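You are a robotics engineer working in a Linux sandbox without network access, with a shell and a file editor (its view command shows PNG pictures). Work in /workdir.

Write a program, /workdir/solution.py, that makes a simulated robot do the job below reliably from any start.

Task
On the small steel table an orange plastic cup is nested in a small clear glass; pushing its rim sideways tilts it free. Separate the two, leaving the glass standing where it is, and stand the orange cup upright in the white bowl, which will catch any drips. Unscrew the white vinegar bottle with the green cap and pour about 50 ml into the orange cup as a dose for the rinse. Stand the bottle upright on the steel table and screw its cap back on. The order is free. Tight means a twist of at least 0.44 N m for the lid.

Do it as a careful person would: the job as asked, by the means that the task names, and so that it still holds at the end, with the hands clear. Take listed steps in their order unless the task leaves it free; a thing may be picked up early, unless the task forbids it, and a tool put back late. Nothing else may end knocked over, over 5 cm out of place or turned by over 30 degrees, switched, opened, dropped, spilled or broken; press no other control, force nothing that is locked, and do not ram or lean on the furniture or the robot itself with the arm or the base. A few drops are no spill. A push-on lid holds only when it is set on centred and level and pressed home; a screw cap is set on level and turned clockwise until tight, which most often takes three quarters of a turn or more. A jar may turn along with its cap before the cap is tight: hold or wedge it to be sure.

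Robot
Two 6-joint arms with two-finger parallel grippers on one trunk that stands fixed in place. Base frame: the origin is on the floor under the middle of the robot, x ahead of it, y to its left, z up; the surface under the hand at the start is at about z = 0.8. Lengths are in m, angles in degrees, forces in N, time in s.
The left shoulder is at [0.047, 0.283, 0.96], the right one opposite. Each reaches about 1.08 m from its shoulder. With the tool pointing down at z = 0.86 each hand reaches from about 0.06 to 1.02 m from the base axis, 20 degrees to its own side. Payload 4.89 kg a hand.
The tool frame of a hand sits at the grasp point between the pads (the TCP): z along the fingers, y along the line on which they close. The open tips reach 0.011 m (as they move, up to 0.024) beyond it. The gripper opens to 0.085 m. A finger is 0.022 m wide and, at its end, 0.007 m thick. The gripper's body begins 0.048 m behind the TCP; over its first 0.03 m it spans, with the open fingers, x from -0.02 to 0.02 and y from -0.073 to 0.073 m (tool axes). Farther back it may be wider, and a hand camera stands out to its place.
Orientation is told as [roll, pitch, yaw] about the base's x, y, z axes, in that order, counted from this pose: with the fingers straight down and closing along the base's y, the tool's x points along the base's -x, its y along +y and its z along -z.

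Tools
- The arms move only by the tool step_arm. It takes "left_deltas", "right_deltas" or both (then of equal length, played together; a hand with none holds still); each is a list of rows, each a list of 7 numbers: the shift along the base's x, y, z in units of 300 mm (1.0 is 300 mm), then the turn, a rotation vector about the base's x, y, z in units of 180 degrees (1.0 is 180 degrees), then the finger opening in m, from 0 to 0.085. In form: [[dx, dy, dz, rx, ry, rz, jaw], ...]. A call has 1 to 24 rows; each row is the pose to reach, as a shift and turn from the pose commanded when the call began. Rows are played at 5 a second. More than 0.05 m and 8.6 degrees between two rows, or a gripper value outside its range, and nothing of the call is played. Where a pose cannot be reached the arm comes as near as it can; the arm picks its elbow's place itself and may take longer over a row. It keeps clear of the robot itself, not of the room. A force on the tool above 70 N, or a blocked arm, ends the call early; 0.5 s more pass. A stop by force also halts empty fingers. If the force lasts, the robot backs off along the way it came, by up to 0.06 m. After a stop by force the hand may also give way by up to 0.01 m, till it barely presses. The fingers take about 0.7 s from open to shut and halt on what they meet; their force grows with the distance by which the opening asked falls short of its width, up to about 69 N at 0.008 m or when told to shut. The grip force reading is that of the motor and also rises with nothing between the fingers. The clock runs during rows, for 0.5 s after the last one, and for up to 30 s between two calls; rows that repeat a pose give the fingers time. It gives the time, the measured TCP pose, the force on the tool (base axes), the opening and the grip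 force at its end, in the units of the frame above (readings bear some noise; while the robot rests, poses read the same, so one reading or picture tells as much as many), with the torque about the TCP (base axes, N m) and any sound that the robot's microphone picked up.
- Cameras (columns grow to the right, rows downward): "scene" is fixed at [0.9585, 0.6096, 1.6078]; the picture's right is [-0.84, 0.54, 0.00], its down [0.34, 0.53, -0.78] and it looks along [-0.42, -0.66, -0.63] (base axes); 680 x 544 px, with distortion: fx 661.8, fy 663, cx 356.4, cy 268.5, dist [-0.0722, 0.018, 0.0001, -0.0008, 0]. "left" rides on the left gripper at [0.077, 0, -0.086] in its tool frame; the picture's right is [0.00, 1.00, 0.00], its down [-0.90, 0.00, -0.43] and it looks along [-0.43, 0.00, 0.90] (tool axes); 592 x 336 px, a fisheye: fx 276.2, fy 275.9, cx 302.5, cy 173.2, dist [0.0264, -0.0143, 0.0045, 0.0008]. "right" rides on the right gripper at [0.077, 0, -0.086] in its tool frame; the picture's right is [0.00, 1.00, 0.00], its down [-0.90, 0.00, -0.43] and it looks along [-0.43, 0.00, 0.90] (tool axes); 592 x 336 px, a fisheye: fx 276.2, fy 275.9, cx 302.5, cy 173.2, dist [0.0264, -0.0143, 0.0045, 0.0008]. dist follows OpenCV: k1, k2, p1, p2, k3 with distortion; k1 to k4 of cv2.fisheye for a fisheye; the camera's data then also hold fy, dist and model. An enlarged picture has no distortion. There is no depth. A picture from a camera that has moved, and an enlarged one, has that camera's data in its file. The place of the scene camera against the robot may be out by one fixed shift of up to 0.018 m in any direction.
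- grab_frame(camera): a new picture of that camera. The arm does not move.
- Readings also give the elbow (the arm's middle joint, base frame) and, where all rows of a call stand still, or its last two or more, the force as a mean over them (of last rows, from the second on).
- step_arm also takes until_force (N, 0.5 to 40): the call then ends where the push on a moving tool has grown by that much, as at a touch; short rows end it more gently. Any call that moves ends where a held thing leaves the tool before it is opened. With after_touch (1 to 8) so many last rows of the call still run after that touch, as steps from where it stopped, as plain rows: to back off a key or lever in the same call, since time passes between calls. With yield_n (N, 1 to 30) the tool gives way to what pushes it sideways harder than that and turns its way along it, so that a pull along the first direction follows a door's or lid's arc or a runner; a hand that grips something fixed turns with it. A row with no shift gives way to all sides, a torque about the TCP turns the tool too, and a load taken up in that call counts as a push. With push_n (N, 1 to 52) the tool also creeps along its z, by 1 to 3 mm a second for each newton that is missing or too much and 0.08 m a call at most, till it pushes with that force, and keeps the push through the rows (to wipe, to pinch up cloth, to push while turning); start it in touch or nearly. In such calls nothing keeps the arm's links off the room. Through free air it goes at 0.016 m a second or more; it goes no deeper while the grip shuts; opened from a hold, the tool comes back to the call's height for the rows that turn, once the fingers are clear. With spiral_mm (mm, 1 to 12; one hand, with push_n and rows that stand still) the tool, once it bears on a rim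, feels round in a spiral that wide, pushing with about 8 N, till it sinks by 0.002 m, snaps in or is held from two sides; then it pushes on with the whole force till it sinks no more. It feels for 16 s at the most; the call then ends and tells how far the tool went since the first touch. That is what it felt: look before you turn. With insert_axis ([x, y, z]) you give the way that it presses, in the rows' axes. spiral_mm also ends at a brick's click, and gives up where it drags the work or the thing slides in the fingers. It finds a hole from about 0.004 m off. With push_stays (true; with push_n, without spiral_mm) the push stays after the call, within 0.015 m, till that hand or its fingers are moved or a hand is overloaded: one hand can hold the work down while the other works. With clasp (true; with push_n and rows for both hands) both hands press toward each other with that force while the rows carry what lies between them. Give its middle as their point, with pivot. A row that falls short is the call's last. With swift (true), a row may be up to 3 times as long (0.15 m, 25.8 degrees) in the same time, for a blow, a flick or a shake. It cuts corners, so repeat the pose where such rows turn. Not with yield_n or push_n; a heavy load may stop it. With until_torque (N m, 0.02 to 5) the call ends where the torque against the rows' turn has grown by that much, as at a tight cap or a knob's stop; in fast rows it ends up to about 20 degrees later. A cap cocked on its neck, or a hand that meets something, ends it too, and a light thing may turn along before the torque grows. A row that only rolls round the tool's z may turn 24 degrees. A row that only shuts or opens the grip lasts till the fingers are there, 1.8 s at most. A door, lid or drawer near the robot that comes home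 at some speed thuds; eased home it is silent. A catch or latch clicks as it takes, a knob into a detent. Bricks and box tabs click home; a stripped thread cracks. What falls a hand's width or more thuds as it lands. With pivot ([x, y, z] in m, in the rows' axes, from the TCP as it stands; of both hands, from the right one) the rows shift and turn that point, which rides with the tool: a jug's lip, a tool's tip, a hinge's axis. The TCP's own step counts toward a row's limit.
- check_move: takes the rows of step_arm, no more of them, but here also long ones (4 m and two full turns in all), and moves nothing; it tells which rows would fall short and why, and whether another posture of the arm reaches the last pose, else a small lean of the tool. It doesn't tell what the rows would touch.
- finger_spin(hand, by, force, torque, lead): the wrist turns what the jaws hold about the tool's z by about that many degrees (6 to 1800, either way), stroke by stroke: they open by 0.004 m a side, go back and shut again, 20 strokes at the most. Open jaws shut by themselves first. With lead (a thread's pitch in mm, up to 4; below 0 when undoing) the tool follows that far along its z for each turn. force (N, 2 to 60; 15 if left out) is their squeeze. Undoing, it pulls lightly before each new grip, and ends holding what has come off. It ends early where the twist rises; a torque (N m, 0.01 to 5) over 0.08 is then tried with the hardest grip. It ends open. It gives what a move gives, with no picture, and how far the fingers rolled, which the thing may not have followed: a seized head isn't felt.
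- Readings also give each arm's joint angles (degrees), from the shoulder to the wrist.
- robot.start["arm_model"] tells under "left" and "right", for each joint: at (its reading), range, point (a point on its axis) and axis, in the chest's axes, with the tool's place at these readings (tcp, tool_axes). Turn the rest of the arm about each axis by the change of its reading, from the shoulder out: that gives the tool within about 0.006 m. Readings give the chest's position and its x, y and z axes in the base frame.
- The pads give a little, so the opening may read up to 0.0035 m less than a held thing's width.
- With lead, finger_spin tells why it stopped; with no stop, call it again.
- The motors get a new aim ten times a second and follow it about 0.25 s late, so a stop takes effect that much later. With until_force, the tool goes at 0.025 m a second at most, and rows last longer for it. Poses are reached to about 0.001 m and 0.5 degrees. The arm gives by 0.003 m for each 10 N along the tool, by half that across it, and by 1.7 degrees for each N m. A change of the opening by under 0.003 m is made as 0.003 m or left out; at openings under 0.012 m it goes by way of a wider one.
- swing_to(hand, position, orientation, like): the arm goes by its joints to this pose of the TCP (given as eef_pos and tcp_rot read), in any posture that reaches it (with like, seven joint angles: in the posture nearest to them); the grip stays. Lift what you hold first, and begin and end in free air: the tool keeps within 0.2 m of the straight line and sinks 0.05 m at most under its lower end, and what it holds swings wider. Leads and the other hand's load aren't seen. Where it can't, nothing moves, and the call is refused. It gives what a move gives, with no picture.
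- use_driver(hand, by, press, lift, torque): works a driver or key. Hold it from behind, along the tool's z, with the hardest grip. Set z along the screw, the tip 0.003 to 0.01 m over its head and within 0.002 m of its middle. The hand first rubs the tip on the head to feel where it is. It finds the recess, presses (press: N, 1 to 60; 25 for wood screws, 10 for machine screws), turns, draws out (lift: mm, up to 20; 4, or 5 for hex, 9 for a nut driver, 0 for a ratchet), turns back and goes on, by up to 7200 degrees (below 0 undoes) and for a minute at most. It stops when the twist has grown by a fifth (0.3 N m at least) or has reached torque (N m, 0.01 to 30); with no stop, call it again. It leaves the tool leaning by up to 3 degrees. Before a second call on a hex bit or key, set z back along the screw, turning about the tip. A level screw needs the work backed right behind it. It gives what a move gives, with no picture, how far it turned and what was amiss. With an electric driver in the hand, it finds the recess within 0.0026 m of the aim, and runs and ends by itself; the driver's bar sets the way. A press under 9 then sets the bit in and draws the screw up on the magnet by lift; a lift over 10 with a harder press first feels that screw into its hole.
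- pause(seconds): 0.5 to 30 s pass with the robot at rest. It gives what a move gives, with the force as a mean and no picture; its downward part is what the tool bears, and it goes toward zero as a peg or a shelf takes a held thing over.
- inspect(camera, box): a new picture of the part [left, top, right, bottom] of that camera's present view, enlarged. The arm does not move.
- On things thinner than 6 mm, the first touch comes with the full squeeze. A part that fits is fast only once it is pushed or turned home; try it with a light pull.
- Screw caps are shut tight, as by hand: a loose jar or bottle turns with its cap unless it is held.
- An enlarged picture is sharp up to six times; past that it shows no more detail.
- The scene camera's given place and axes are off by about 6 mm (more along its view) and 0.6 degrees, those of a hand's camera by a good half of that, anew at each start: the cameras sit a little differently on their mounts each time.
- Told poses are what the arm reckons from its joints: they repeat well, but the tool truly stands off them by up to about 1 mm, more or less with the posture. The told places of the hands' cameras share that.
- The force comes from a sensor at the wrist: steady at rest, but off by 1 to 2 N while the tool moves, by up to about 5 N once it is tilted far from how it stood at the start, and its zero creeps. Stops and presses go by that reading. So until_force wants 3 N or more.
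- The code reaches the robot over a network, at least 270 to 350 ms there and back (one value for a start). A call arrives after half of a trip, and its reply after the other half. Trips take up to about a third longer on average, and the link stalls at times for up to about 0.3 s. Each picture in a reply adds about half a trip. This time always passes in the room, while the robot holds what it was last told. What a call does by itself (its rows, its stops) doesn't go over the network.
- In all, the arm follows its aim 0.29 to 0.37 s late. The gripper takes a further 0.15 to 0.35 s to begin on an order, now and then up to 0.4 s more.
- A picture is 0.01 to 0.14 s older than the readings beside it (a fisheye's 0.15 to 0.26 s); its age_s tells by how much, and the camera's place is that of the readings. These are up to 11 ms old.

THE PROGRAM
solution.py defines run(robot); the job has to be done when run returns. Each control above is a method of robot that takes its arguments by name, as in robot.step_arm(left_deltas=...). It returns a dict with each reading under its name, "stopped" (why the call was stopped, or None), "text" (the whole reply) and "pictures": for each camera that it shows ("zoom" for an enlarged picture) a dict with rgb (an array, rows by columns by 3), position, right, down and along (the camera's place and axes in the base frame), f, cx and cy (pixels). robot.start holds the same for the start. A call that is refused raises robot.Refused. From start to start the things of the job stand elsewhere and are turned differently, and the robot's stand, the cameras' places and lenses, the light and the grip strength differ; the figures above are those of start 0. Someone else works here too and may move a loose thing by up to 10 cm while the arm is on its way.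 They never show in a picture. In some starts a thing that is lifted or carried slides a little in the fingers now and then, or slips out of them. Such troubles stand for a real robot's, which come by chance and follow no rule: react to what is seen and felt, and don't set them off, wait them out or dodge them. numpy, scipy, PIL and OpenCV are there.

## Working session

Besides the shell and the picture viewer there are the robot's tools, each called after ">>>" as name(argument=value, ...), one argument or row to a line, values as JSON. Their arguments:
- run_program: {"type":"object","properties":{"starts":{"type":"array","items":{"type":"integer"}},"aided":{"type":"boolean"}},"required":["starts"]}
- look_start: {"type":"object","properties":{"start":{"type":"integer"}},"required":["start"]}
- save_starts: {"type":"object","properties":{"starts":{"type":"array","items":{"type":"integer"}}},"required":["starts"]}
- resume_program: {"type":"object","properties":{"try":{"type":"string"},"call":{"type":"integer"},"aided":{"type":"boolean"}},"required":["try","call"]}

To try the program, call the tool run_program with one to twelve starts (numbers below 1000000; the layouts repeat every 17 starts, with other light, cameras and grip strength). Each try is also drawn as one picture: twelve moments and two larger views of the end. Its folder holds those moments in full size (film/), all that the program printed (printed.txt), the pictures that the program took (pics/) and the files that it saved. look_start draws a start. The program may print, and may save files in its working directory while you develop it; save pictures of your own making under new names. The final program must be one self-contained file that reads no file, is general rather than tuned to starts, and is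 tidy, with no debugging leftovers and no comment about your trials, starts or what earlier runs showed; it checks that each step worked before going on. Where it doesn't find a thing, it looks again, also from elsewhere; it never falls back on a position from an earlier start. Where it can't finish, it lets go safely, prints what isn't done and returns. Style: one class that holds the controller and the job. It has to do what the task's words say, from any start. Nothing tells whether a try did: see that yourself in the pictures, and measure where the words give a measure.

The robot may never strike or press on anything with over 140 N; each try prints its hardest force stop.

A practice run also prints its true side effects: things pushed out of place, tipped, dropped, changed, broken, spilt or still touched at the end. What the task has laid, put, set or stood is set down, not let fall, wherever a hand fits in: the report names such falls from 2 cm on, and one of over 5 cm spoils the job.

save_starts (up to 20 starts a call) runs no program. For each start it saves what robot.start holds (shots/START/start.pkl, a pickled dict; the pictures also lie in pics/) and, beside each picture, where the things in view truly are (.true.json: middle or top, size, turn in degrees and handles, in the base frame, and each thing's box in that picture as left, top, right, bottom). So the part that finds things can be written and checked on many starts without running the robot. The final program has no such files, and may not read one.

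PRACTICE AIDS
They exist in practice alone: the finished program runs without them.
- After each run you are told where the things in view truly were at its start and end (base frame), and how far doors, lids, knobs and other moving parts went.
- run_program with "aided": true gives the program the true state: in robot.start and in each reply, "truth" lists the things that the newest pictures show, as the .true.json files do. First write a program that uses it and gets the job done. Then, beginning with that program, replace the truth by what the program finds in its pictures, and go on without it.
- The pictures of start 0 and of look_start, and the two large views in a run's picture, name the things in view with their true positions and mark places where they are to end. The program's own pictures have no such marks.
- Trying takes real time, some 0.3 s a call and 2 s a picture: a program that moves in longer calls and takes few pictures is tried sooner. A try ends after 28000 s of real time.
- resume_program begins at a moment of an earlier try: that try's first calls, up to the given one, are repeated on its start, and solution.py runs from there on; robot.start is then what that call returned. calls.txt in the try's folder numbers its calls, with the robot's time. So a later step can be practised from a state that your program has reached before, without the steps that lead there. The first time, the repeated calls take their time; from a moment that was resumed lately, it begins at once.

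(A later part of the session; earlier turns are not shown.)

>>> run_program(
  starts=[305,306,308,309,310,311,313,48211,917344,523677,70001,333333],
  aided=false,
)

```text
start 305: the program ran to its end; ended at 385 s after 216 calls; force stops 0; side effects: none; picture: runs/030_start305/film.png
truly, at the start (base frame, m): dosing cup middle [0.676, 0.02, 0.843], turned 90.0 degrees; breakfast bowl middle [0.458, -0.025, 0.827], turned 26.0 degrees; cleaning vinegar bottle middle [0.373, 0.116, 0.904], turned -76.0 degrees; ware table top [0.65, 0.03, 0.8], turned 90.0 degrees; stud press lever middle [0.649, -0.38, 1.089], turned to -0.0 degrees (shut 0.0, open 19.0); press ram middle [0.69, -0.38, 0.991], slid to -0.0 (shut 0.0, open 0.042); lid middle [0.373, 0.116, 1.0], turned -76.0 degrees; apron strap middle [0.548, -0.375, 0.862], its own corners [[0.586, -0.509, 0.861], [0.594, -0.249, 0.861], [0.523, -0.243, 0.861], [0.514, -0.501, 0.862]], 100% lying open; small glass middle [0.676, 0.02, 0.825], turned 90.0 degrees; lid middle [0.94, -0.27, 1.11], turned -100.0 degrees; breakfast cup middle [0.796, -0.046, 0.838], turned 90.0 degrees
truly, at the end (base frame, m): dosing cup middle [0.456, -0.023, 0.839], turned 75.0 degrees; breakfast bowl middle [0.458, -0.025, 0.827], turned 26.0 degrees; cleaning vinegar bottle middle [0.37, 0.118, 0.904], turned -78.0 degrees; ware table top [0.65, 0.03, 0.8], turned 90.0 degrees; stud press lever middle [0.649, -0.38, 1.089], turned to -0.0 degrees (shut 0.0, open 19.0); lid middle [0.37, 0.118, 1.0], turned -167.0 degrees; press ram middle [0.69, -0.38, 0.991], slid to -0.0 (shut 0.0, open 0.042)
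truly, parts that move: stud press lever turns from 0 (shut) to 19 (open) degrees: -0 at the start, -0 to -0 on the way, -0 at the end; press ram slides from 0 (shut) to 42 (open) mm: -0 at the start, -0 to -0 on the way, -0 at the end
The orange cup holds about 51 ml.

start 306: the program ran to its end; ended at 452 s after 247 calls; force stops 0; side effects: none; picture: runs/030_start306/film.png
truly, at the start (base frame, m): dosing cup middle [0.74, 0.16, 0.843], turned 90.0 degrees; breakfast bowl middle [0.426, 0.132, 0.827], turned -150.0 degrees; cleaning vinegar bottle middle [0.593, 0.033, 0.904], turned 105.0 degrees; ware table top [0.6, 0.03, 0.8], turned 90.0 degrees; lid middle [0.593, 0.033, 1.0], turned 105.0 degrees; stud press lever middle [0.599, -0.38, 1.089], turned to -0.0 degrees (shut 0.0, open 19.0); press ram middle [0.64, -0.38, 0.991], slid to -0.0 (shut 0.0, open 0.042); apron strap middle [0.498, -0.375, 0.862], its own corners [[0.536, -0.509, 0.861], [0.544, -0.249, 0.861], [0.473, -0.243, 0.861], [0.464, -0.501, 0.862]], 100% lying open
truly, at the end (base frame, m): dosing cup middle [0.426, 0.132, 0.839], turned 69.0 degrees; breakfast bowl middle [0.426, 0.132, 0.827], turned -150.0 degrees; cleaning vinegar bottle middle [0.593, 0.03, 0.904], turned 107.0 degrees; ware table top [0.6, 0.03, 0.8], turned 90.0 degrees; stud press lever middle [0.599, -0.38, 1.089], turned to -0.0 degrees (shut 0.0, open 19.0); lid middle [0.593, 0.03, 1.0], turned 164.0 degrees; press ram middle [0.64, -0.38, 0.991], slid to -0.0 (shut 0.0, open 0.042); apron strap middle [0.498, -0.375, 0.862], its own corners [[0.536, -0.509, 0.861], [0.544, -0.249, 0.861], [0.473, -0.243, 0.861], [0.464, -0.501, 0.862]], 100% lying open
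truly, parts that move: stud press lever turns from 0 (shut) to 19 (open) degrees: -0 at the start, -0 to -0 on the way, -0 at the end; press ram slides from 0 (shut) to 42 (open) mm: -0 at the start, -0 to -0 on the way, -0 at the end
pour: the left arm was stopped: stopped in row 5 (left hand): the held thing left the tool; the commanded pose is now the measured one
The orange cup holds about 53 ml.

start 308: the program ran to its end; ended at 372 s after 212 calls; force stops 0; side effects: none; picture: runs/030_start308/film.png
truly, at the start (base frame, m): dosing cup middle [0.74, 0.002, 0.843], turned 90.0 degrees; breakfast bowl middle [0.592, -0.169, 0.827], turned -157.0 degrees; cleaning vinegar bottle middle [0.362, -0.109, 0.904], turned -151.0 degrees; ware table top [0.6, -0.02, 0.8], turned 90.0 degrees; stud press lever middle [0.599, -0.43, 1.089], turned to -0.0 degrees (shut 0.0, open 19.0); press ram middle [0.64, -0.43, 0.991], slid to -0.0 (shut 0.0, open 0.042); lid middle [0.362, -0.109, 1.0], turned -151.0 degrees; apron strap middle [0.498, -0.425, 0.862], its own corners [[0.536, -0.559, 0.861], [0.544, -0.299, 0.861], [0.473, -0.293, 0.861], [0.464, -0.551, 0.862]], 100% lying open; lid middle [0.89, -0.32, 1.11], turned -100.0 degrees; softener bottle middle [0.89, -0.32, 0.989], turned -100.0 degrees
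truly, at the end (base frame, m): dosing cup middle [0.593, -0.169, 0.839], turned 75.0 degrees; breakfast bowl middle [0.592, -0.169, 0.827], turned -157.0 degrees; cleaning vinegar bottle middle [0.358, -0.109, 0.904], turned -155.0 degrees; ware table top [0.6, -0.02, 0.8], turned 90.0 degrees; lid middle [0.358, -0.109, 1.001], turned -120.0 degrees; stud press lever middle [0.599, -0.43, 1.089], turned to -0.0 degrees (shut 0.0, open 19.0); press ram middle [0.64, -0.43, 0.991], slid to -0.0 (shut 0.0, open 0.042); apron strap middle [0.498, -0.425, 0.862], its own corners [[0.536, -0.559, 0.861], [0.544, -0.299, 0.861], [0.473, -0.293, 0.861], [0.464, -0.551, 0.862]], 100% lying open
truly, parts that move: stud press lever turns from 0 (shut) to 19 (open) degrees: -0 at the start, -0 to -0 on the way, -0 at the end; press ram slides from 0 (shut) to 42 (open) mm: -0 at the start, -0 to -0 on the way, -0 at the end
The orange cup holds about 51 ml.

start 309: the program ran to its end; ended at 370 s after 209 calls; force stops 0; side effects: none; picture: runs/030_start309/film.png
truly, at the start (base frame, m): dosing cup middle [0.79, -0.08, 0.843], turned 90.0 degrees; breakfast bowl middle [0.569, 0.072, 0.827], turned 179.0 degrees; cleaning vinegar bottle middle [0.438, 0.035, 0.904], turned -138.0 degrees; ware table top [0.65, -0.02, 0.8], turned 90.0 degrees; lid middle [0.438, 0.035, 1.0], turned -138.0 degrees; stud press lever middle [0.649, -0.43, 1.089], turned to -0.0 degrees (shut 0.0, open 19.0); press ram middle [0.69, -0.43, 0.991], slid to -0.0 (shut 0.0, open 0.042); apron strap middle [0.548, -0.425, 0.862], its own corners [[0.586, -0.559, 0.861], [0.594, -0.299, 0.861], [0.523, -0.293, 0.861], [0.514, -0.551, 0.862]], 100% lying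 open; small glass middle [0.79, -0.08, 0.825], turned 90.0 degrees; lid middle [0.94, -0.32, 1.11], turned -100.0 degrees
truly, at the end (base frame, m): dosing cup middle [0.567, 0.072, 0.839], turned 105.0 degrees; breakfast bowl middle [0.569, 0.072, 0.827], turned 179.0 degrees; cleaning vinegar bottle middle [0.439, 0.031, 0.904], turned -145.0 degrees; ware table top [0.65, -0.02, 0.8], turned 90.0 degrees; stud press lever middle [0.649, -0.43, 1.089], turned to -0.0 degrees (shut 0.0, open 19.0); lid middle [0.439, 0.031, 1.001], turned -141.0 degrees
truly, parts that move: stud press lever turns from 0 (shut) to 19 (open) degrees: -0 at the start, -0 to -0 on the way, -0 at the end; press ram slides from 0 (shut) to 42 (open) mm: -0 at the start, -0 to -0 on the way, -0 at the end
The orange cup holds about 52 ml.

start 310: the program ran to its end; ended at 400 s after 228 calls; force stops 0; side effects: none; picture: runs/030_start310/film.png
truly, at the start (base frame, m): dosing cup middle [0.656, 0.07, 0.843], turned 90.0 degrees; breakfast bowl middle [0.453, -0.075, 0.827], turned 96.0 degrees; cleaning vinegar bottle middle [0.281, 0.167, 0.904], turned -79.0 degrees; ware table top [0.6, 0.08, 0.8], turned 90.0 degrees; lid middle [0.281, 0.167, 1.0], turned -79.0 degrees; stud press lever middle [0.599, -0.33, 1.089], turned to -0.0 degrees (shut 0.0, open 19.0); press ram middle [0.64, -0.33, 0.991], slid to -0.0 (shut 0.0, open 0.042)
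truly, at the end (base frame, m): dosing cup middle [0.454, -0.073, 0.839], turned 74.0 degrees; breakfast bowl middle [0.453, -0.075, 0.827], turned 95.0 degrees; cleaning vinegar bottle middle [0.397, 0.142, 0.904], turned -74.0 degrees; ware table top [0.6, 0.08, 0.8], turned 90.0 degrees; stud press lever middle [0.599, -0.33, 1.089], turned to -0.0 degrees (shut 0.0, open 19.0); lid middle [0.397, 0.142, 1.001], turned 14.0 degrees; press ram middle [0.64, -0.33, 0.991], slid to -0.0 (shut 0.0, open 0.042); apron strap middle [0.498, -0.325, 0.862], its own corners [[0.536, -0.459, 0.861], [0.544, -0.199, 0.861], [0.473, -0.193, 0.861], [0.464, -0.451, 0.862]], 100% lying open
truly, parts that move: stud press lever turns from 0 (shut) to 19 (open) degrees: -0 at the start, -0 to -0 on the way, -0 at the end; press ram slides from 0 (shut) to 42 (open) mm: -0 at the start, -0 to -0 on the way, -0 at the end
The orange cup holds about 51 ml.

start 311: the program ran to its end; ended at 357 s after 204 calls; force stops 0; side effects: none; picture: runs/030_start311/film.png
truly, at the start (base frame, m): dosing cup middle [0.79, -0.105, 0.843], turned 90.0 degrees; breakfast bowl middle [0.727, 0.081, 0.827], turned 95.0 degrees; cleaning vinegar bottle middle [0.373, -0.097, 0.904], turned 19.0 degrees; ware table top [0.65, -0.02, 0.8], turned 90.0 degrees; stud press lever middle [0.649, -0.43, 1.089], turned to -0.0 degrees (shut 0.0, open 19.0); press ram middle [0.69, -0.43, 0.991], slid to -0.0 (shut 0.0, open 0.042); lid middle [0.373, -0.097, 1.0], turned 19.0 degrees; apron strap middle [0.548, -0.425, 0.862], its own corners [[0.586, -0.559, 0.861], [0.594, -0.299, 0.861], [0.523, -0.293, 0.861], [0.514, -0.551, 0.862]], 100% lying open; lid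 middle [0.94, -0.32, 1.11], turned -100.0 degrees; softener bottle middle [0.94, -0.32, 0.989], turned -100.0 degrees; small glass middle [0.79, -0.105, 0.825], turned 90.0 degrees; press stud middle [0.78, -0.535, 0.863], turned 90.0 degrees
truly, at the end (base frame, m): dosing cup middle [0.728, 0.08, 0.839], turned 105.0 degrees; breakfast bowl middle [0.727, 0.081, 0.827], turned 95.0 degrees; cleaning vinegar bottle middle [0.372, -0.098, 0.904], turned 19.0 degrees; ware table top [0.65, -0.02, 0.8], turned 90.0 degrees; lid middle [0.372, -0.098, 1.001], turned 81.0 degrees; stud press lever middle [0.649, -0.43, 1.089], turned to -0.0 degrees (shut 0.0, open 19.0)
truly, parts that move: stud press lever turns from 0 (shut) to 19 (open) degrees: -0 at the start, -0 to -0 on the way, -0 at the end; press ram slides from 0 (shut) to 42 (open) mm: -0 at the start, -0 to -0 on the way, -0 at the end
The orange cup holds about 50 ml.

start 313: the program ran to its end; ended at 386 s after 221 calls; force stops 0; side effects: none; picture: runs/030_start313/film.png
truly, at the start (base frame, m): dosing cup middle [0.74, -0.045, 0.843], turned 90.0 degrees; breakfast bowl middle [0.669, 0.105, 0.827], turned 104.0 degrees; cleaning vinegar bottle middle [0.496, -0.111, 0.904], turned -32.0 degrees; ware table top [0.6, 0.03, 0.8], turned 90.0 degrees; stud press lever middle [0.599, -0.38, 1.089], turned to -0.0 degrees (shut 0.0, open 19.0); lid middle [0.496, -0.111, 1.0], turned -32.0 degrees; press ram middle [0.64, -0.38, 0.991], slid to -0.0 (shut 0.0, open 0.042); apron strap middle [0.498, -0.375, 0.862], its own corners [[0.536, -0.509, 0.861], [0.544, -0.249, 0.861], [0.473, -0.243, 0.861], [0.464, -0.501, 0.862]], 100% lying open; lid middle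 [0.89, -0.27, 1.11], turned -100.0 degrees
truly, at the end (base frame, m): dosing cup middle [0.668, 0.11, 0.839], turned 106.0 degrees; breakfast bowl middle [0.669, 0.105, 0.827], turned 104.0 degrees; cleaning vinegar bottle middle [0.5, -0.106, 0.904], turned -46.0 degrees; ware table top [0.6, 0.03, 0.8], turned 90.0 degrees; stud press lever middle [0.599, -0.38, 1.089], turned to -0.0 degrees (shut 0.0, open 19.0); lid middle [0.5, -0.106, 1.001], turned 23.0 degrees; press ram middle [0.64, -0.38, 0.991], slid to -0.0 (shut 0.0, open 0.042); apron strap middle [0.498, -0.375, 0.862], its own corners [[0.536, -0.509, 0.861], [0.544, -0.249, 0.861], [0.473, -0.243, 0.861], [0.464, -0.501, 0.862]], 100% lying open
truly, parts that move: stud press lever turns from 0 (shut) to 19 (open) degrees: -0 at the start, -0 to -0 on the way, -0 at the end; press ram slides from 0 (shut) to 42 (open) mm: -0 at the start, -0 to -0 on the way, -0 at the end
The orange cup holds about 49 ml.

start 48211: the program ran to its end; ended at 412 s after 248 calls; force stops 0; side effects: none; picture: runs/030_start48211/film.png
truly, at the start (base frame, m): dosing cup middle [0.676, 0.02, 0.843], turned 90.0 degrees; breakfast bowl middle [0.458, -0.025, 0.827], turned 26.0 degrees; cleaning vinegar bottle middle [0.373, 0.116, 0.904], turned -76.0 degrees; ware table top [0.65, 0.03, 0.8], turned 90.0 degrees; stud press lever middle [0.649, -0.38, 1.089], turned to -0.0 degrees (shut 0.0, open 19.0); lid middle [0.373, 0.116, 1.0], turned -76.0 degrees; press ram middle [0.69, -0.38, 0.991], slid to -0.0 (shut 0.0, open 0.042); apron strap middle [0.548, -0.375, 0.862], its own corners [[0.586, -0.509, 0.861], [0.594, -0.249, 0.861], [0.523, -0.243, 0.861],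 [0.514, -0.501, 0.862]], 100% lying open; lid middle [0.94, -0.27, 1.11], turned -100.0 degrees; softener bottle middle [0.94, -0.27, 0.989], turned -100.0 degrees; breakfast cup middle [0.796, -0.046, 0.838], turned 90.0 degrees; press stud middle [0.78, -0.485, 0.863], turned 90.0 degrees; small glass middle [0.676, 0.02, 0.825], turned 90.0 degrees
truly, at the end (base frame, m): dosing cup middle [0.458, -0.025, 0.839], turned 76.0 degrees; breakfast bowl middle [0.458, -0.025, 0.827], turned 26.0 degrees; cleaning vinegar bottle middle [0.372, 0.116, 0.904], turned -77.0 degrees; ware table top [0.65, 0.03, 0.8], turned 90.0 degrees; stud press lever middle [0.649, -0.38, 1.089], turned to -0.0 degrees (shut 0.0, open 19.0); lid middle [0.372, 0.116, 1.0], turned -107.0 degrees; press ram middle [0.69, -0.38, 0.991], slid to -0.0 (shut 0.0, open 0.042)
truly, parts that move: stud press lever turns from 0 (shut) to 19 (open) degrees: -0 at the start, -0 to -0 on the way, -0 at the end; press ram slides from 0 (shut) to 42 (open) mm: -0 at the start, -0 to -0 on the way, -0 at the end
The orange cup holds about 50 ml.

start 917344: the program ran to its end; ended at 100 s after 58 calls; force stops 0; side effects: none; picture: runs/030_start917344/film.png
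truly, at the start (base frame, m): dosing cup middle [0.74, -0.045, 0.843], turned 90.0 degrees; breakfast bowl middle [0.669, 0.105, 0.827], turned 104.0 degrees; cleaning vinegar bottle middle [0.496, -0.111, 0.904], turned -32.0 degrees; ware table top [0.6, 0.03, 0.8], turned 90.0 degrees; stud press lever middle [0.599, -0.38, 1.089], turned to -0.0 degrees (shut 0.0, open 19.0); lid middle [0.496, -0.111, 1.0], turned -32.0 degrees; press ram middle [0.64, -0.38, 0.991], slid to -0.0 (shut 0.0, open 0.042); apron strap middle [0.498, -0.375, 0.862], its own corners [[0.536, -0.509, 0.861], [0.544, -0.249, 0.861], [0.473, -0.243, 0.861], [0.464, -0.501, 0.862]], 100% lying open; lid middle [0.89, -0.27, 1.11], turned -100.0 degrees; small glass middle [0.74, -0.045, 0.825], turned 90.0 degrees
truly, at the end (base frame, m): dosing cup middle [0.74, -0.045, 0.843], turned 90.0 degrees; breakfast bowl middle [0.669, 0.105, 0.827], turned 104.0 degrees; cleaning vinegar bottle middle [0.496, -0.111, 0.904], turned -32.0 degrees; ware table top [0.6, 0.03, 0.8], turned 90.0 degrees; stud press lever middle [0.599, -0.38, 1.089], turned to -0.0 degrees (shut 0.0, open 19.0); lid middle [0.496, -0.111, 1.0], turned -32.0 degrees; press ram middle [0.64, -0.38, 0.991], slid to -0.0 (shut 0.0, open 0.042); apron strap middle [0.498, -0.375, 0.862], its own corners [[0.536, -0.509, 0.861], [0.544, -0.249, 0.861], [0.473, -0.243, 0.861], [0.464, -0.501, 0.862]], 100% lying open
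truly, parts that move: stud press lever turns from 0 (shut) to 19 (open) degrees: -0 at the start, -0 to -0 on the way, -0 at the end; press ram slides from 0 (shut) to 42 (open) mm: -0 at the start, -0 to -0 on the way, -0 at the end
get bearings: the bottle is not to be found
get bearings: the bottle is not to be found
get bearings: the bottle is not to be found
recover: the right arm fell short of its path
get bearings: the bottle is not to be found
The orange cup holds about 0 ml.
Not done: stand the orange cup in the bowl
Not done: pour the dose
Not done: stand the bottle up and screw its cap tight

start 523677: the program ran to its end; ended at 433 s after 231 calls; force stops 0; side effects: none; picture: runs/030_start523677/film.png
truly, at the start (base frame, m): dosing cup middle [0.761, -0.03, 0.843], turned 90.0 degrees; breakfast bowl middle [0.422, 0.065, 0.827], turned -104.0 degrees; cleaning vinegar bottle middle [0.533, -0.152, 0.904], turned -77.0 degrees; ware table top [0.65, -0.02, 0.8], turned 90.0 degrees; lid middle [0.533, -0.152, 1.0], turned -77.0 degrees; stud press lever middle [0.649, -0.43, 1.089], turned to -0.0 degrees (shut 0.0, open 19.0); press ram middle [0.69, -0.43, 0.991], slid to -0.0 (shut 0.0, open 0.042); apron strap middle [0.548, -0.425, 0.862], its own corners [[0.586, -0.559, 0.861], [0.594, -0.299, 0.861], [0.523, -0.293, 0.861], [0.514, -0.551, 0.862]], 100% lying open; small glass middle [0.761, -0.03, 0.825], turned 90.0 degrees
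truly, at the end (base frame, m): dosing cup middle [0.423, 0.06, 0.839], turned 111.0 degrees; breakfast bowl middle [0.422, 0.065, 0.827], turned -104.0 degrees; cleaning vinegar bottle middle [0.533, -0.154, 0.904], turned -85.0 degrees; ware table top [0.65, -0.02, 0.8], turned 90.0 degrees; lid middle [0.533, -0.154, 1.0], turned -176.0 degrees; stud press lever middle [0.649, -0.43, 1.089], turned to -0.0 degrees (shut 0.0, open 19.0)
truly, parts that move: stud press lever turns from 0 (shut) to 19 (open) degrees: -0 at the start, -0 to -0 on the way, -0 at the end; press ram slides from 0 (shut) to 42 (open) mm: -0 at the start, -0 to -0 on the way, -0 at the end
The orange cup holds about 51 ml.

start 70001: the program ran to its end; ended at 415 s after 224 calls; force stops 0; side effects: none; picture: runs/030_start70001/film.png
truly, at the start (base frame, m): dosing cup middle [0.79, 0.064, 0.843], turned 90.0 degrees; breakfast bowl middle [0.487, 0.04, 0.827], turned 97.0 degrees; cleaning vinegar bottle middle [0.49, 0.187, 0.904], turned -86.0 degrees; ware table top [0.65, 0.03, 0.8], turned 90.0 degrees; lid middle [0.49, 0.187, 1.0], turned -86.0 degrees; stud press lever middle [0.649, -0.38, 1.089], turned to -0.0 degrees (shut 0.0, open 19.0); press ram middle [0.69, -0.38, 0.991], slid to -0.0 (shut 0.0, open 0.042)
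truly, at the end (base frame, m): dosing cup middle [0.487, 0.041, 0.839], turned 75.0 degrees; breakfast bowl middle [0.487, 0.04, 0.827], turned 97.0 degrees; cleaning vinegar bottle middle [0.491, 0.184, 0.904], turned -85.0 degrees; ware table top [0.65, 0.03, 0.8], turned 90.0 degrees; lid middle [0.491, 0.184, 1.001], turned -56.0 degrees; stud press lever middle [0.649, -0.38, 1.089], turned to -0.0 degrees (shut 0.0, open 19.0); press ram middle [0.69, -0.38, 0.991], slid to -0.0 (shut 0.0, open 0.042)
truly, parts that move: stud press lever turns from 0 (shut) to 19 (open) degrees: -0 at the start, -0 to -0 on the way, -0 at the end; press ram slides from 0 (shut) to 42 (open) mm: -0 at the start, -0 to -0 on the way, -0 at the end
The orange cup holds about 53 ml.

start 333333: the program ran to its end; ended at 390 s after 228 calls; force stops 0; side effects: none; picture: runs/030_start333333/film.png
truly, at the start (base frame, m): dosing cup middle [0.74, 0.104, 0.843], turned 90.0 degrees; breakfast bowl middle [0.601, 0.055, 0.827], turned 54.0 degrees; cleaning vinegar bottle middle [0.448, 0.207, 0.904], turned 111.0 degrees; ware table top [0.6, 0.03, 0.8], turned 90.0 degrees; lid middle [0.448, 0.207, 1.0], turned 111.0 degrees; stud press lever middle [0.599, -0.38, 1.089], turned to -0.0 degrees (shut 0.0, open 19.0); press ram middle [0.64, -0.38, 0.991], slid to -0.0 (shut 0.0, open 0.042); apron strap middle [0.498, -0.375, 0.862], its own corners [[0.536, -0.509, 0.861], [0.544, -0.249, 0.861], [0.473, -0.243, 0.861], [0.464, -0.501, 0.862]], 100% lying open
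truly, at the end (base frame, m): dosing cup middle [0.6, 0.055, 0.839], turned 91.0 degrees; breakfast bowl middle [0.601, 0.055, 0.827], turned 54.0 degrees; cleaning vinegar bottle middle [0.45, 0.205, 0.904], turned 113.0 degrees; ware table top [0.6, 0.03, 0.8], turned 90.0 degrees; lid middle [0.45, 0.205, 1.0], turned 171.0 degrees; stud press lever middle [0.599, -0.38, 1.089], turned to -0.0 degrees (shut 0.0, open 19.0); press ram middle [0.64, -0.38, 0.991], slid to -0.0 (shut 0.0, open 0.042); apron strap middle [0.498, -0.375, 0.862], its own corners [[0.536, -0.509, 0.861], [0.544, -0.249, 0.861], [0.473, -0.243, 0.861], [0.464, -0.501, 0.862]], 100% lying open
truly, parts that move: stud press lever turns from 0 (shut) to 19 (open) degrees: -0 at the start, -0 to -0 on the way, -0 at the end; press ram slides from 0 (shut) to 42 (open) mm: -0 at the start, -0 to -0 on the way, -0 at the end
The orange cup holds about 54 ml.
```

```bash
cd /workdir && md5sum solution.py solution_029.py && ls runs/030_start917344 runs/030_start917344/pics && cat runs/030_start917344/printed.txt && cat runs/030_start917344/calls.txt | head -80 && wc -l dev/*.py
```

```text
64c78c1f8a55f3f798aa2b6250cbcc9f  solution.py
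64c78c1f8a55f3f798aa2b6250cbcc9f  solution_029.py
runs/030_start917344:
calls.txt
film
film.png
pics
printed.txt
solution.py

runs/030_start917344/pics:
000_left.json
000_left.png
000_right.json
000_right.png
000_scene.json
000_scene.png
002_scene.json
002_scene.png
006_zoom.json
006_zoom.png
009_zoom.json
009_zoom.png
011_zoom.json
011_zoom.png
014_zoom.json
014_zoom.png
016_zoom.json
016_zoom.png
019_scene.json
019_scene.png
020_scene.json
020_scene.png
022_zoom.json
022_zoom.png
025_zoom.json
025_zoom.png
027_zoom.json
027_zoom.png
030_zoom.json
030_zoom.png
032_zoom.json
032_zoom.png
035_scene.json
035_scene.png
036_scene.json
036_scene.png
038_zoom.json
038_zoom.png
041_zoom.json
041_zoom.png
043_zoom.json
043_zoom.png
046_zoom.json
046_zoom.png
048_zoom.json
048_zoom.png
054_scene.json
054_scene.png
056_zoom.json
056_zoom.png
059_zoom.json
059_zoom.png
061_zoom.json
061_zoom.png
064_zoom.json
064_zoom.png
066_zoom.json
066_zoom.png
069_scene.json
069_scene.png
get bearings: the bottle is not to be found
get bearings: the bottle is not to be found
get bearings: the bottle is not to be found
recover: the right arm fell short of its path
get bearings: the bottle is not to be found
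The orange cup holds about 0 ml.
Not done: stand the orange cup in the bowl
Not done: pour the dose
Not done: stand the bottle up and screw its cap tight
1 3.4 s step_arm
2 3.7 s grab_frame
3 9.2 s step_arm
4 10.9 s step_arm
5 11.2 s inspect
6 14.6 s step_arm
7 14.9 s inspect
8 18.4 s step_arm
9 18.7 s inspect
10 21.9 s step_arm
11 22.2 s inspect
12 25.2 s step_arm
13 25.5 s inspect
14 28.1 s pause
15 28.4 s grab_frame
16 29.5 s grab_frame
17 32.1 s step_arm
18 32.4 s inspect
19 35.1 s step_arm
20 35.5 s inspect
21 39.1 s step_arm
22 39.4 s inspect
23 42.6 s step_arm
24 42.9 s inspect
25 45.8 s step_arm
26 46.1 s inspect
27 48.7 s pause
28 49.0 s grab_frame
29 50.2 s grab_frame
30 52.8 s step_arm
31 53.1 s inspect
32 55.9 s step_arm
33 56.1 s inspect
34 59.8 s step_arm
35 60.0 s inspect
36 63.2 s step_arm
37 63.5 s inspect
38 66.5 s step_arm
39 66.8 s inspect
40 69.4 s pause
41 70.7 s step_arm
42 72.2 s step_arm
43 73.5 s pause
44 74.3 s grab_frame
45 77.1 s step_arm
46 77.4 s inspect
47 80.2 s step_arm
48 80.5 s inspect
49 84.1 s step_arm
50 84.4 s inspect
51 87.6 s step_arm
52 87.8 s inspect
53 90.8 s step_arm
54 91.1 s inspect
55 93.7 s pause
56 94.0 s grab_frame
57 99.0 s step_arm
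58 100.3 s step_arm
    75 dev/base.py
    20 dev/e1.py
    25 dev/e2.py
    22 dev/e3.py
    24 dev/e4.py
    18 dev/e5.py
    34 dev/e6.py
    10 dev/e7.py
    42 dev/e8.py
    15 dev/e9.py
     9 dev/lib.py
    98 dev/mock.py
    72 dev/p0_head.py
   213 dev/p1_vision.py
   273 dev/p2_arm.py
   503 dev/p3_ctl.py
   770 dev/p4_job.py
    94 dev/p9_log.py
   126 dev/p9_shove.py
    12 dev/p9_slide.py
    12 dev/prof.py
     9 dev/replay.py
    21 dev/room.py
    15 dev/t.py
    15 dev/tc.py
    27 dev/tg.py
    10 dev/tp.py
    25 dev/tv.py
    15 dev/x_torque.py
  2604 total
```

```bash
cd /workdir && cat dev/p0_head.py dev/p1_vision.py
```

```text
"""Dose about 50 ml of vinegar into the orange cup, which is stood in the white bowl, and cap the bottle again.

Lengths are in m and angles in degrees, in the robot's base frame. A pose is a pair (position, rotation matrix).
"""
import itertools
from collections import Counter

import cv2
import numpy as np
from scipy.optimize import least_squares
from scipy.spatial.transform import Rotation

UP = np.array([0.0, 0.0, 1.0])
TOOL_DOWN = np.diag([-1.0, 1.0, -1.0])
MIRROR = np.diag([1.0, -1.0, 1.0])
HANDS = ('left', 'right')
OTHER = dict(left='right', right='left')
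HOLDER, HELPER = HANDS                # the hand for the bottle, and the one for its cap
OPEN = 0.085
ABOVE_FINGERS = [106, 0, 486, 240]    # this part of a hand camera's view, enlarged, is better exposed than the whole

STAND_CUP = 'stand the orange cup in the bowl'
POUR = 'pour the dose'
CLOSE_BOTTLE = 'stand the bottle up and screw its cap tight'

TABLE_Z = 0.8
TABLE_HALF = np.array([0.34, 0.19])

# Round things are stacks of rings: (height over the thing's reference point, radius).
CUP = ((0.0, 0.0313), (-0.070, 0.0235))                            # from the middle of the rim
CAP = ((0.011, 0.0178), (0.0098, 0.018), (-0.011, 0.018))          # from the middle of the cap
COLLAR = ((0.0008, 0.0179), (-0.0008, 0.0179))                     # the green ring that stays on the neck
CAP_ON_BOTTLE = CAP + ((-0.0152, 0.0179),)
CUP_HEIGHT = 0.070
CUP_RADIUS = 0.0305
NESTED_RIM_Z = TABLE_Z + 0.078
STOOD_RIM_Z = TABLE_Z + 0.074
CUP_RIM_Z = dict(glass=NESTED_RIM_Z, bowl=STOOD_RIM_Z, table=TABLE_Z + CUP_HEIGHT)   # by what the cup stands in or on
BOWL_RIM = (TABLE_Z + 0.053, 0.063)                                # height and radius
GLASS_RIM = (TABLE_Z + 0.050, 0.033)
MUG_RIM = (TABLE_Z + 0.075, 0.0355)
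CAP_Z = TABLE_Z + 0.200
SEATED_CAP_Z = TABLE_Z + 0.204
LAID_CAP_Z = TABLE_Z + 0.011
CARRY_HEIGHT = 0.025                                               # of the bottle's foot over the table
GRIP_HEIGHT = 0.110
COLLAR_HEIGHT = 0.185
MOUTH_HEIGHT = 0.208
MOUTH_RADIUS = 0.014


def unit(v):
    return v / np.linalg.norm(v)


def heading(azimuth):
    a = np.radians(azimuth)
    return np.array([np.cos(a), np.sin(a), 0.0])


def turn(axis, angle):
    return Rotation.from_rotvec(unit(np.asarray(axis, float)) * np.radians(angle)).as_matrix()


def at_height(p, z):
    return np.array([p[0], p[1], z])


def apart(a, b):
    """Distance of two places, seen from above."""
    return float(np.hypot(a[0] - b[0], a[1] - b[1]))


# ---------------------------------------------------------------- pictures

def project(view, points):
    """Pixels of base-frame points in a picture; points behind the camera land far outside it."""
    x, y, z = np.moveaxis((points - view['position']) @ view['axes'], -1, 0)
    k = view.get('dist')
    if view.get('model') == 'fisheye':
        r = np.maximum(np.hypot(x, y), 1e-9)
        a = np.minimum(np.arctan2(r, z), 1.5)
        scale = a * (1 + k[0] * a ** 2 + k[1] * a ** 4 + k[2] * a ** 6 + k[3] * a ** 8) / r
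        u, v = x * scale, y * scale
    else:
        u, v = x / np.maximum(z, 1e-6), y / np.maximum(z, 1e-6)
        if view.get('model') == 'radial':
            r2 = np.minimum(u * u + v * v, 2.0)
            scale = 1 + k[0] * r2 + k[1] * r2 ** 2 + k[4] * r2 ** 3
            u, v = (u * scale + 2 * k[2] * u * v + k[3] * (r2 + 2 * u * u),
                    v * scale + k[2] * (r2 + 2 * v * v) + 2 * k[3] * u * v)
    return np.stack([view['cx'] + view['f'] * u, view['cy'] + view.get('fy', view['f']) * v], -1)


def sight_line(view, pixel):
    """Unit direction in which a pixel looks."""
    lens = np.array([[view['f'], 0, view['cx']], [0, view.get('fy', view['f']), view['cy']], [0, 0, 1]])
    spot = np.array([[pixel]], float)
    if view.get('model') == 'fisheye':
        flat = cv2.fisheye.undistortPoints(spot, lens, np.asarray(view['dist'], float))
    else:
        flat = cv2.undistortPoints(spot, lens, np.asarray(view.get('dist', np.zeros(5)), float))
    return unit(view['axes'] @ np.append(flat[0, 0], 1.0))


def onto_level(view, point, z):
    """Where the line from the camera through a point meets the height z."""
    way = point - view['position']
    return view['position'] + way * (z - view['position'][2]) / way[2]


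def corrected(view, error):
    """The picture with its camera's told place and axes put right by (shift, turn) in the camera's axes."""
    position, axes = view['told']
    return dict(view, position=position + axes @ error[:3], axes=axes @ Rotation.from_rotvec(error[3:]).as_matrix())


def resample(view, image, points):
    """Values of an image at a grid of base-frame points, and which of them lie in the picture."""
    uv = np.clip(project(view, points), -1e4, 1e4).astype(np.float32)
    rows, columns = image.shape[:2]
    inside = (uv[..., 0] > 1) & (uv[..., 0] < columns - 2) & (uv[..., 1] > 1) & (uv[..., 1] < rows - 2)
    return cv2.remap(image, uv[..., 0], uv[..., 1], cv2.INTER_LINEAR, borderMode=cv2.BORDER_REPLICATE), inside


def level_grid(centre, half, step, z):
    x, y = (c + np.arange(-round(h / step), round(h / step) + 1) * step for c, h in zip(centre[:2], half))
    return np.stack([*np.meshgrid(x, y, indexing='ij'), np.full((len(x), len(y)), z)], -1)


def colour_mask(view, colour):
    smooth = cv2.GaussianBlur(view['rgb'], (0, 0), 0.7 if 'model' in view else 1.2)
    hue, saturation, value = cv2.split(cv2.cvtColor(smooth, cv2.COLOR_RGB2HSV))
    if colour == 'orange':
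        mask = ((hue < 14) | (hue > 175)) & (saturation > 140) | (hue < 27) & (saturation > 150)
        return (mask & (value > 35)).astype(np.uint8)
    return ((hue > 28) & (hue < 54) & (saturation > 80) & (value > 24)).astype(np.uint8)


def blobs(view, colour, least=25, thinnest=1):
    """Outlines of the patches of one colour, as arrays of pixels."""
    brush = cv2.getStructuringElement(cv2.MORPH_ELLIPSE, (thinnest, thinnest))
    mask = cv2.morphologyEx(colour_mask(view, colour), cv2.MORPH_OPEN, brush)
    outlines, _ = cv2.findContours(mask, cv2.RETR_EXTERNAL, cv2.CHAIN_APPROX_NONE)
    return [outline[:, 0] for outline in outlines if cv2.contourArea(outline) >= least]


def ring_points(rings, centre, axis):
    first = unit(np.cross(axis, [0.6, 0.8, 0.0] if abs(axis[2]) > 0.5 else UP))
    angles = np.linspace(0, 2 * np.pi, 48, endpoint=False)[:, None]
    circle = np.cos(angles) * first + np.sin(angles) * np.cross(axis, first)
    return np.concatenate([centre + height * axis + radius * circle for height, radius in rings])


def fit_outline(view, outline, rings, centre, axis=UP):
    """Fit the silhouette of a round thing to the outline of a patch, beginning with its reference point at centre.

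    Returns that point and the share of the silhouette that the outline bears out.
    """
    rows, columns = view['rgb'].shape[:2]
    hull = cv2.convexHull(outline)
    outline = outline[::max(1, len(outline) // 400)]
    edge = np.array([p for p in outline.astype(float)
                     if cv2.pointPolygonTest(hull, (p[0], p[1]), True) < 2.5
                     and 1 < p[0] < columns - 2 and 1 < p[1] < rows - 2])
    if len(edge) < 12:
        return centre, 0.0
    angles = np.linspace(0, 2 * np.pi, 120, endpoint=False)
    normals = np.stack([np.cos(angles), np.sin(angles)])
    reach = edge @ normals + 0.5
    pixel = np.linalg.norm(centre - view['position']) / view['f']

    def gaps(x):
        return reach - (project(view, ring_points(rings, centre + x * 0.01, axis)) @ normals).max(0)

    def misfit(x):
        return np.append(gaps(x).max(1), x * 0.002 / pixel * 0.05)

    x = np.zeros(3)
    fine = max(0.0003 / pixel, 0.6)
    for scale in (8 * fine, 3 * fine, fine):
        x = least_squares(misfit, x, loss='cauchy', f_scale=scale, max_nfev=25).x
    return centre + x * 0.01, float((np.abs(gaps(x).max(0)) < 2 * fine).mean())


def collar_height(view, centre, axis):
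    """How far along the bottle's axis from centre its collar is, a thin green band across the neck; None if unseen."""
    way = view['position'] - centre
    front = unit(way - (way @ axis) * axis)
    angles = np.radians(np.linspace(-30, 30, 21))[:, None]
    arc = COLLAR[0][1] * (np.cos(angles) * front + np.sin(angles) * np.cross(axis, front))
    heights = np.linspace(-0.05, 0.05, 401)
    green, inside = resample(view, colour_mask(view, 'green').astype(np.float32),
                             centre + heights[:, None, None] * axis + arc)
    band, beside = np.abs(heights) < 0.0011, np.abs(np.abs(heights) - 0.006) < 0.003
    scores = np.convolve((green * inside).mean(1), band / band.sum() - 2 * beside / beside.sum(), 'same')
    best = np.argmax(scores - 2 * np.abs(heights))
    return heights[best] if scores[best] > 0.4 else None


def find_coloured(view, colour, rings, z, accept):
    """The best upright match of a coloured round thing whose reference point is at the height z, or None.

    accept(place) tells where the thing may be. Gives its place, and its place as told by its size alone.
    """
    best = None
    middle = np.mean([height for height, _ in rings])
    girth = 2 * max(radius for _, radius in rings)
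    for outline in blobs(view, colour):
        spot, size = cv2.minEnclosingCircle(outline)
        way = sight_line(view, spot)
        if way[2] > -0.1:
            continue
        guess = onto_level(view, view['position'] + way, z + middle) - middle * UP
        distance = np.linalg.norm(guess - view['position'])
        if not (0.5 < 2 * size * distance / view['f'] / girth < 2.4 and accept(guess)):
            continue
        free, borne = fit_outline(view, outline, rings, guess)
        place = onto_level(view, free + middle * UP, z + middle) - middle * UP
        off_size = np.linalg.norm(place - free) / distance
        score = borne - 2 * off_size
        if borne > 0.45 and off_size < 0.16 and accept(place) and (best is None or score > best['score']):
            best = dict(place=place, free=free, score=score, view=view)
    return best


def rim_scores(view, grid, radius, orange=True):
    """For each point of a level grid, how well the picture shows a round edge of that radius about it.

    The edges of orange things count only with orange.
    """
    step = grid[1, 0, 0] - grid[0, 0, 0]
    per_step = step * view['f'] / np.linalg.norm(grid.mean((0, 1)) - view['position'])
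    grey = cv2.cvtColor(view['rgb'], cv2.COLOR_RGB2GRAY).astype(np.float32)
    flat, inside = resample(view, cv2.GaussianBlur(grey, (0, 0), max(0.5, 0.5 * per_step)), grid)
    along_x, along_y = cv2.Scharr(flat, cv2.CV_32F, 0, 1) / 32, cv2.Scharr(flat, cv2.CV_32F, 1, 0) / 32
    weight = inside / (along_x ** 2 + along_y ** 2 + 3.0 ** 2)
    if not orange:
        weight *= cv2.dilate(resample(view, colour_mask(view, 'orange'), grid)[0], np.ones((7, 7))) == 0
    span = int(radius / step) + 4
    x, y = np.mgrid[-span:span + 1, -span:span + 1] * step
    band = np.exp(-0.5 * ((np.hypot(x, y) - radius) / max(0.7 * step, 0.001)) ** 2)
    band /= band.sum()
    twice = 2 * np.arctan2(y, x)
    parts = (((along_x ** 2 - along_y ** 2) * weight, np.cos(twice)), (2 * along_x * along_y * weight, np.sin(twice)))
    return sum(cv2.filter2D(field.astype(np.float32), -1, (band * wave).astype(np.float32),
                            borderType=cv2.BORDER_CONSTANT) for field, wave in parts)


def mouth_scores(view, grid, radius):
    """For each point of a level grid, how far it looks like the middle of the cup's mouth: orange, with none beyond."""
    step = grid[1, 0, 0] - grid[0, 0, 0]
    flat, inside = resample(view, colour_mask(view, 'orange').astype(np.float32), grid)
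    span = int((radius + 0.012) / step)
    x, y = np.mgrid[-span:span + 1, -span:span + 1] * step

    def share(part):
        return cv2.filter2D(flat * inside, -1, (part / part.sum()).astype(np.float32), borderType=cv2.BORDER_CONSTANT)

    within = share(np.hypot(x, y) < radius - 0.003)
    away = unit((peak(within, grid)[0] - view['position'])[:2])
    beyond = (np.abs(np.hypot(x, y) - radius - 0.007) < 0.005) & (x * away[0] + y * away[1] > 0.4 * radius)
    return within - share(beyond)


def peak(scores, grid):
    index = np.unravel_index(np.argmax(scores), scores.shape)
    return grid[index].copy(), float(scores[index])


def find_table(views):
    """Middle of the steel top: the rectangle of its size that is colourless inside and coloured or dark outside."""
    step = 0.005
    grid = level_grid((0.6, 0.0), (0.65, 0.6), step, TABLE_Z)
    steel = 0.0
    for view in views:
        rgb, inside = resample(view, view['rgb'].astype(np.float32), grid)
        top, low = rgb.max(-1), rgb.min(-1)
        steel = steel + inside * np.where(top > 50, np.clip((0.2 - (top - low) / (top + 1)) / 0.08, -1, 1), -0.3)
    beyond = np.abs(level_grid((0, 0), TABLE_HALF + 0.04, step, 0)[..., :2]) - TABLE_HALF
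    outside = beyond.max(-1)
    kernel = np.where(outside > 0, -1.0, np.where(outside > -0.04, 1.0, 0.2))
    scores = cv2.filter2D(steel.astype(np.float32), -1, kernel.astype(np.float32), borderType=cv2.BORDER_CONSTANT)
    return peak(scores, grid)[0]
```

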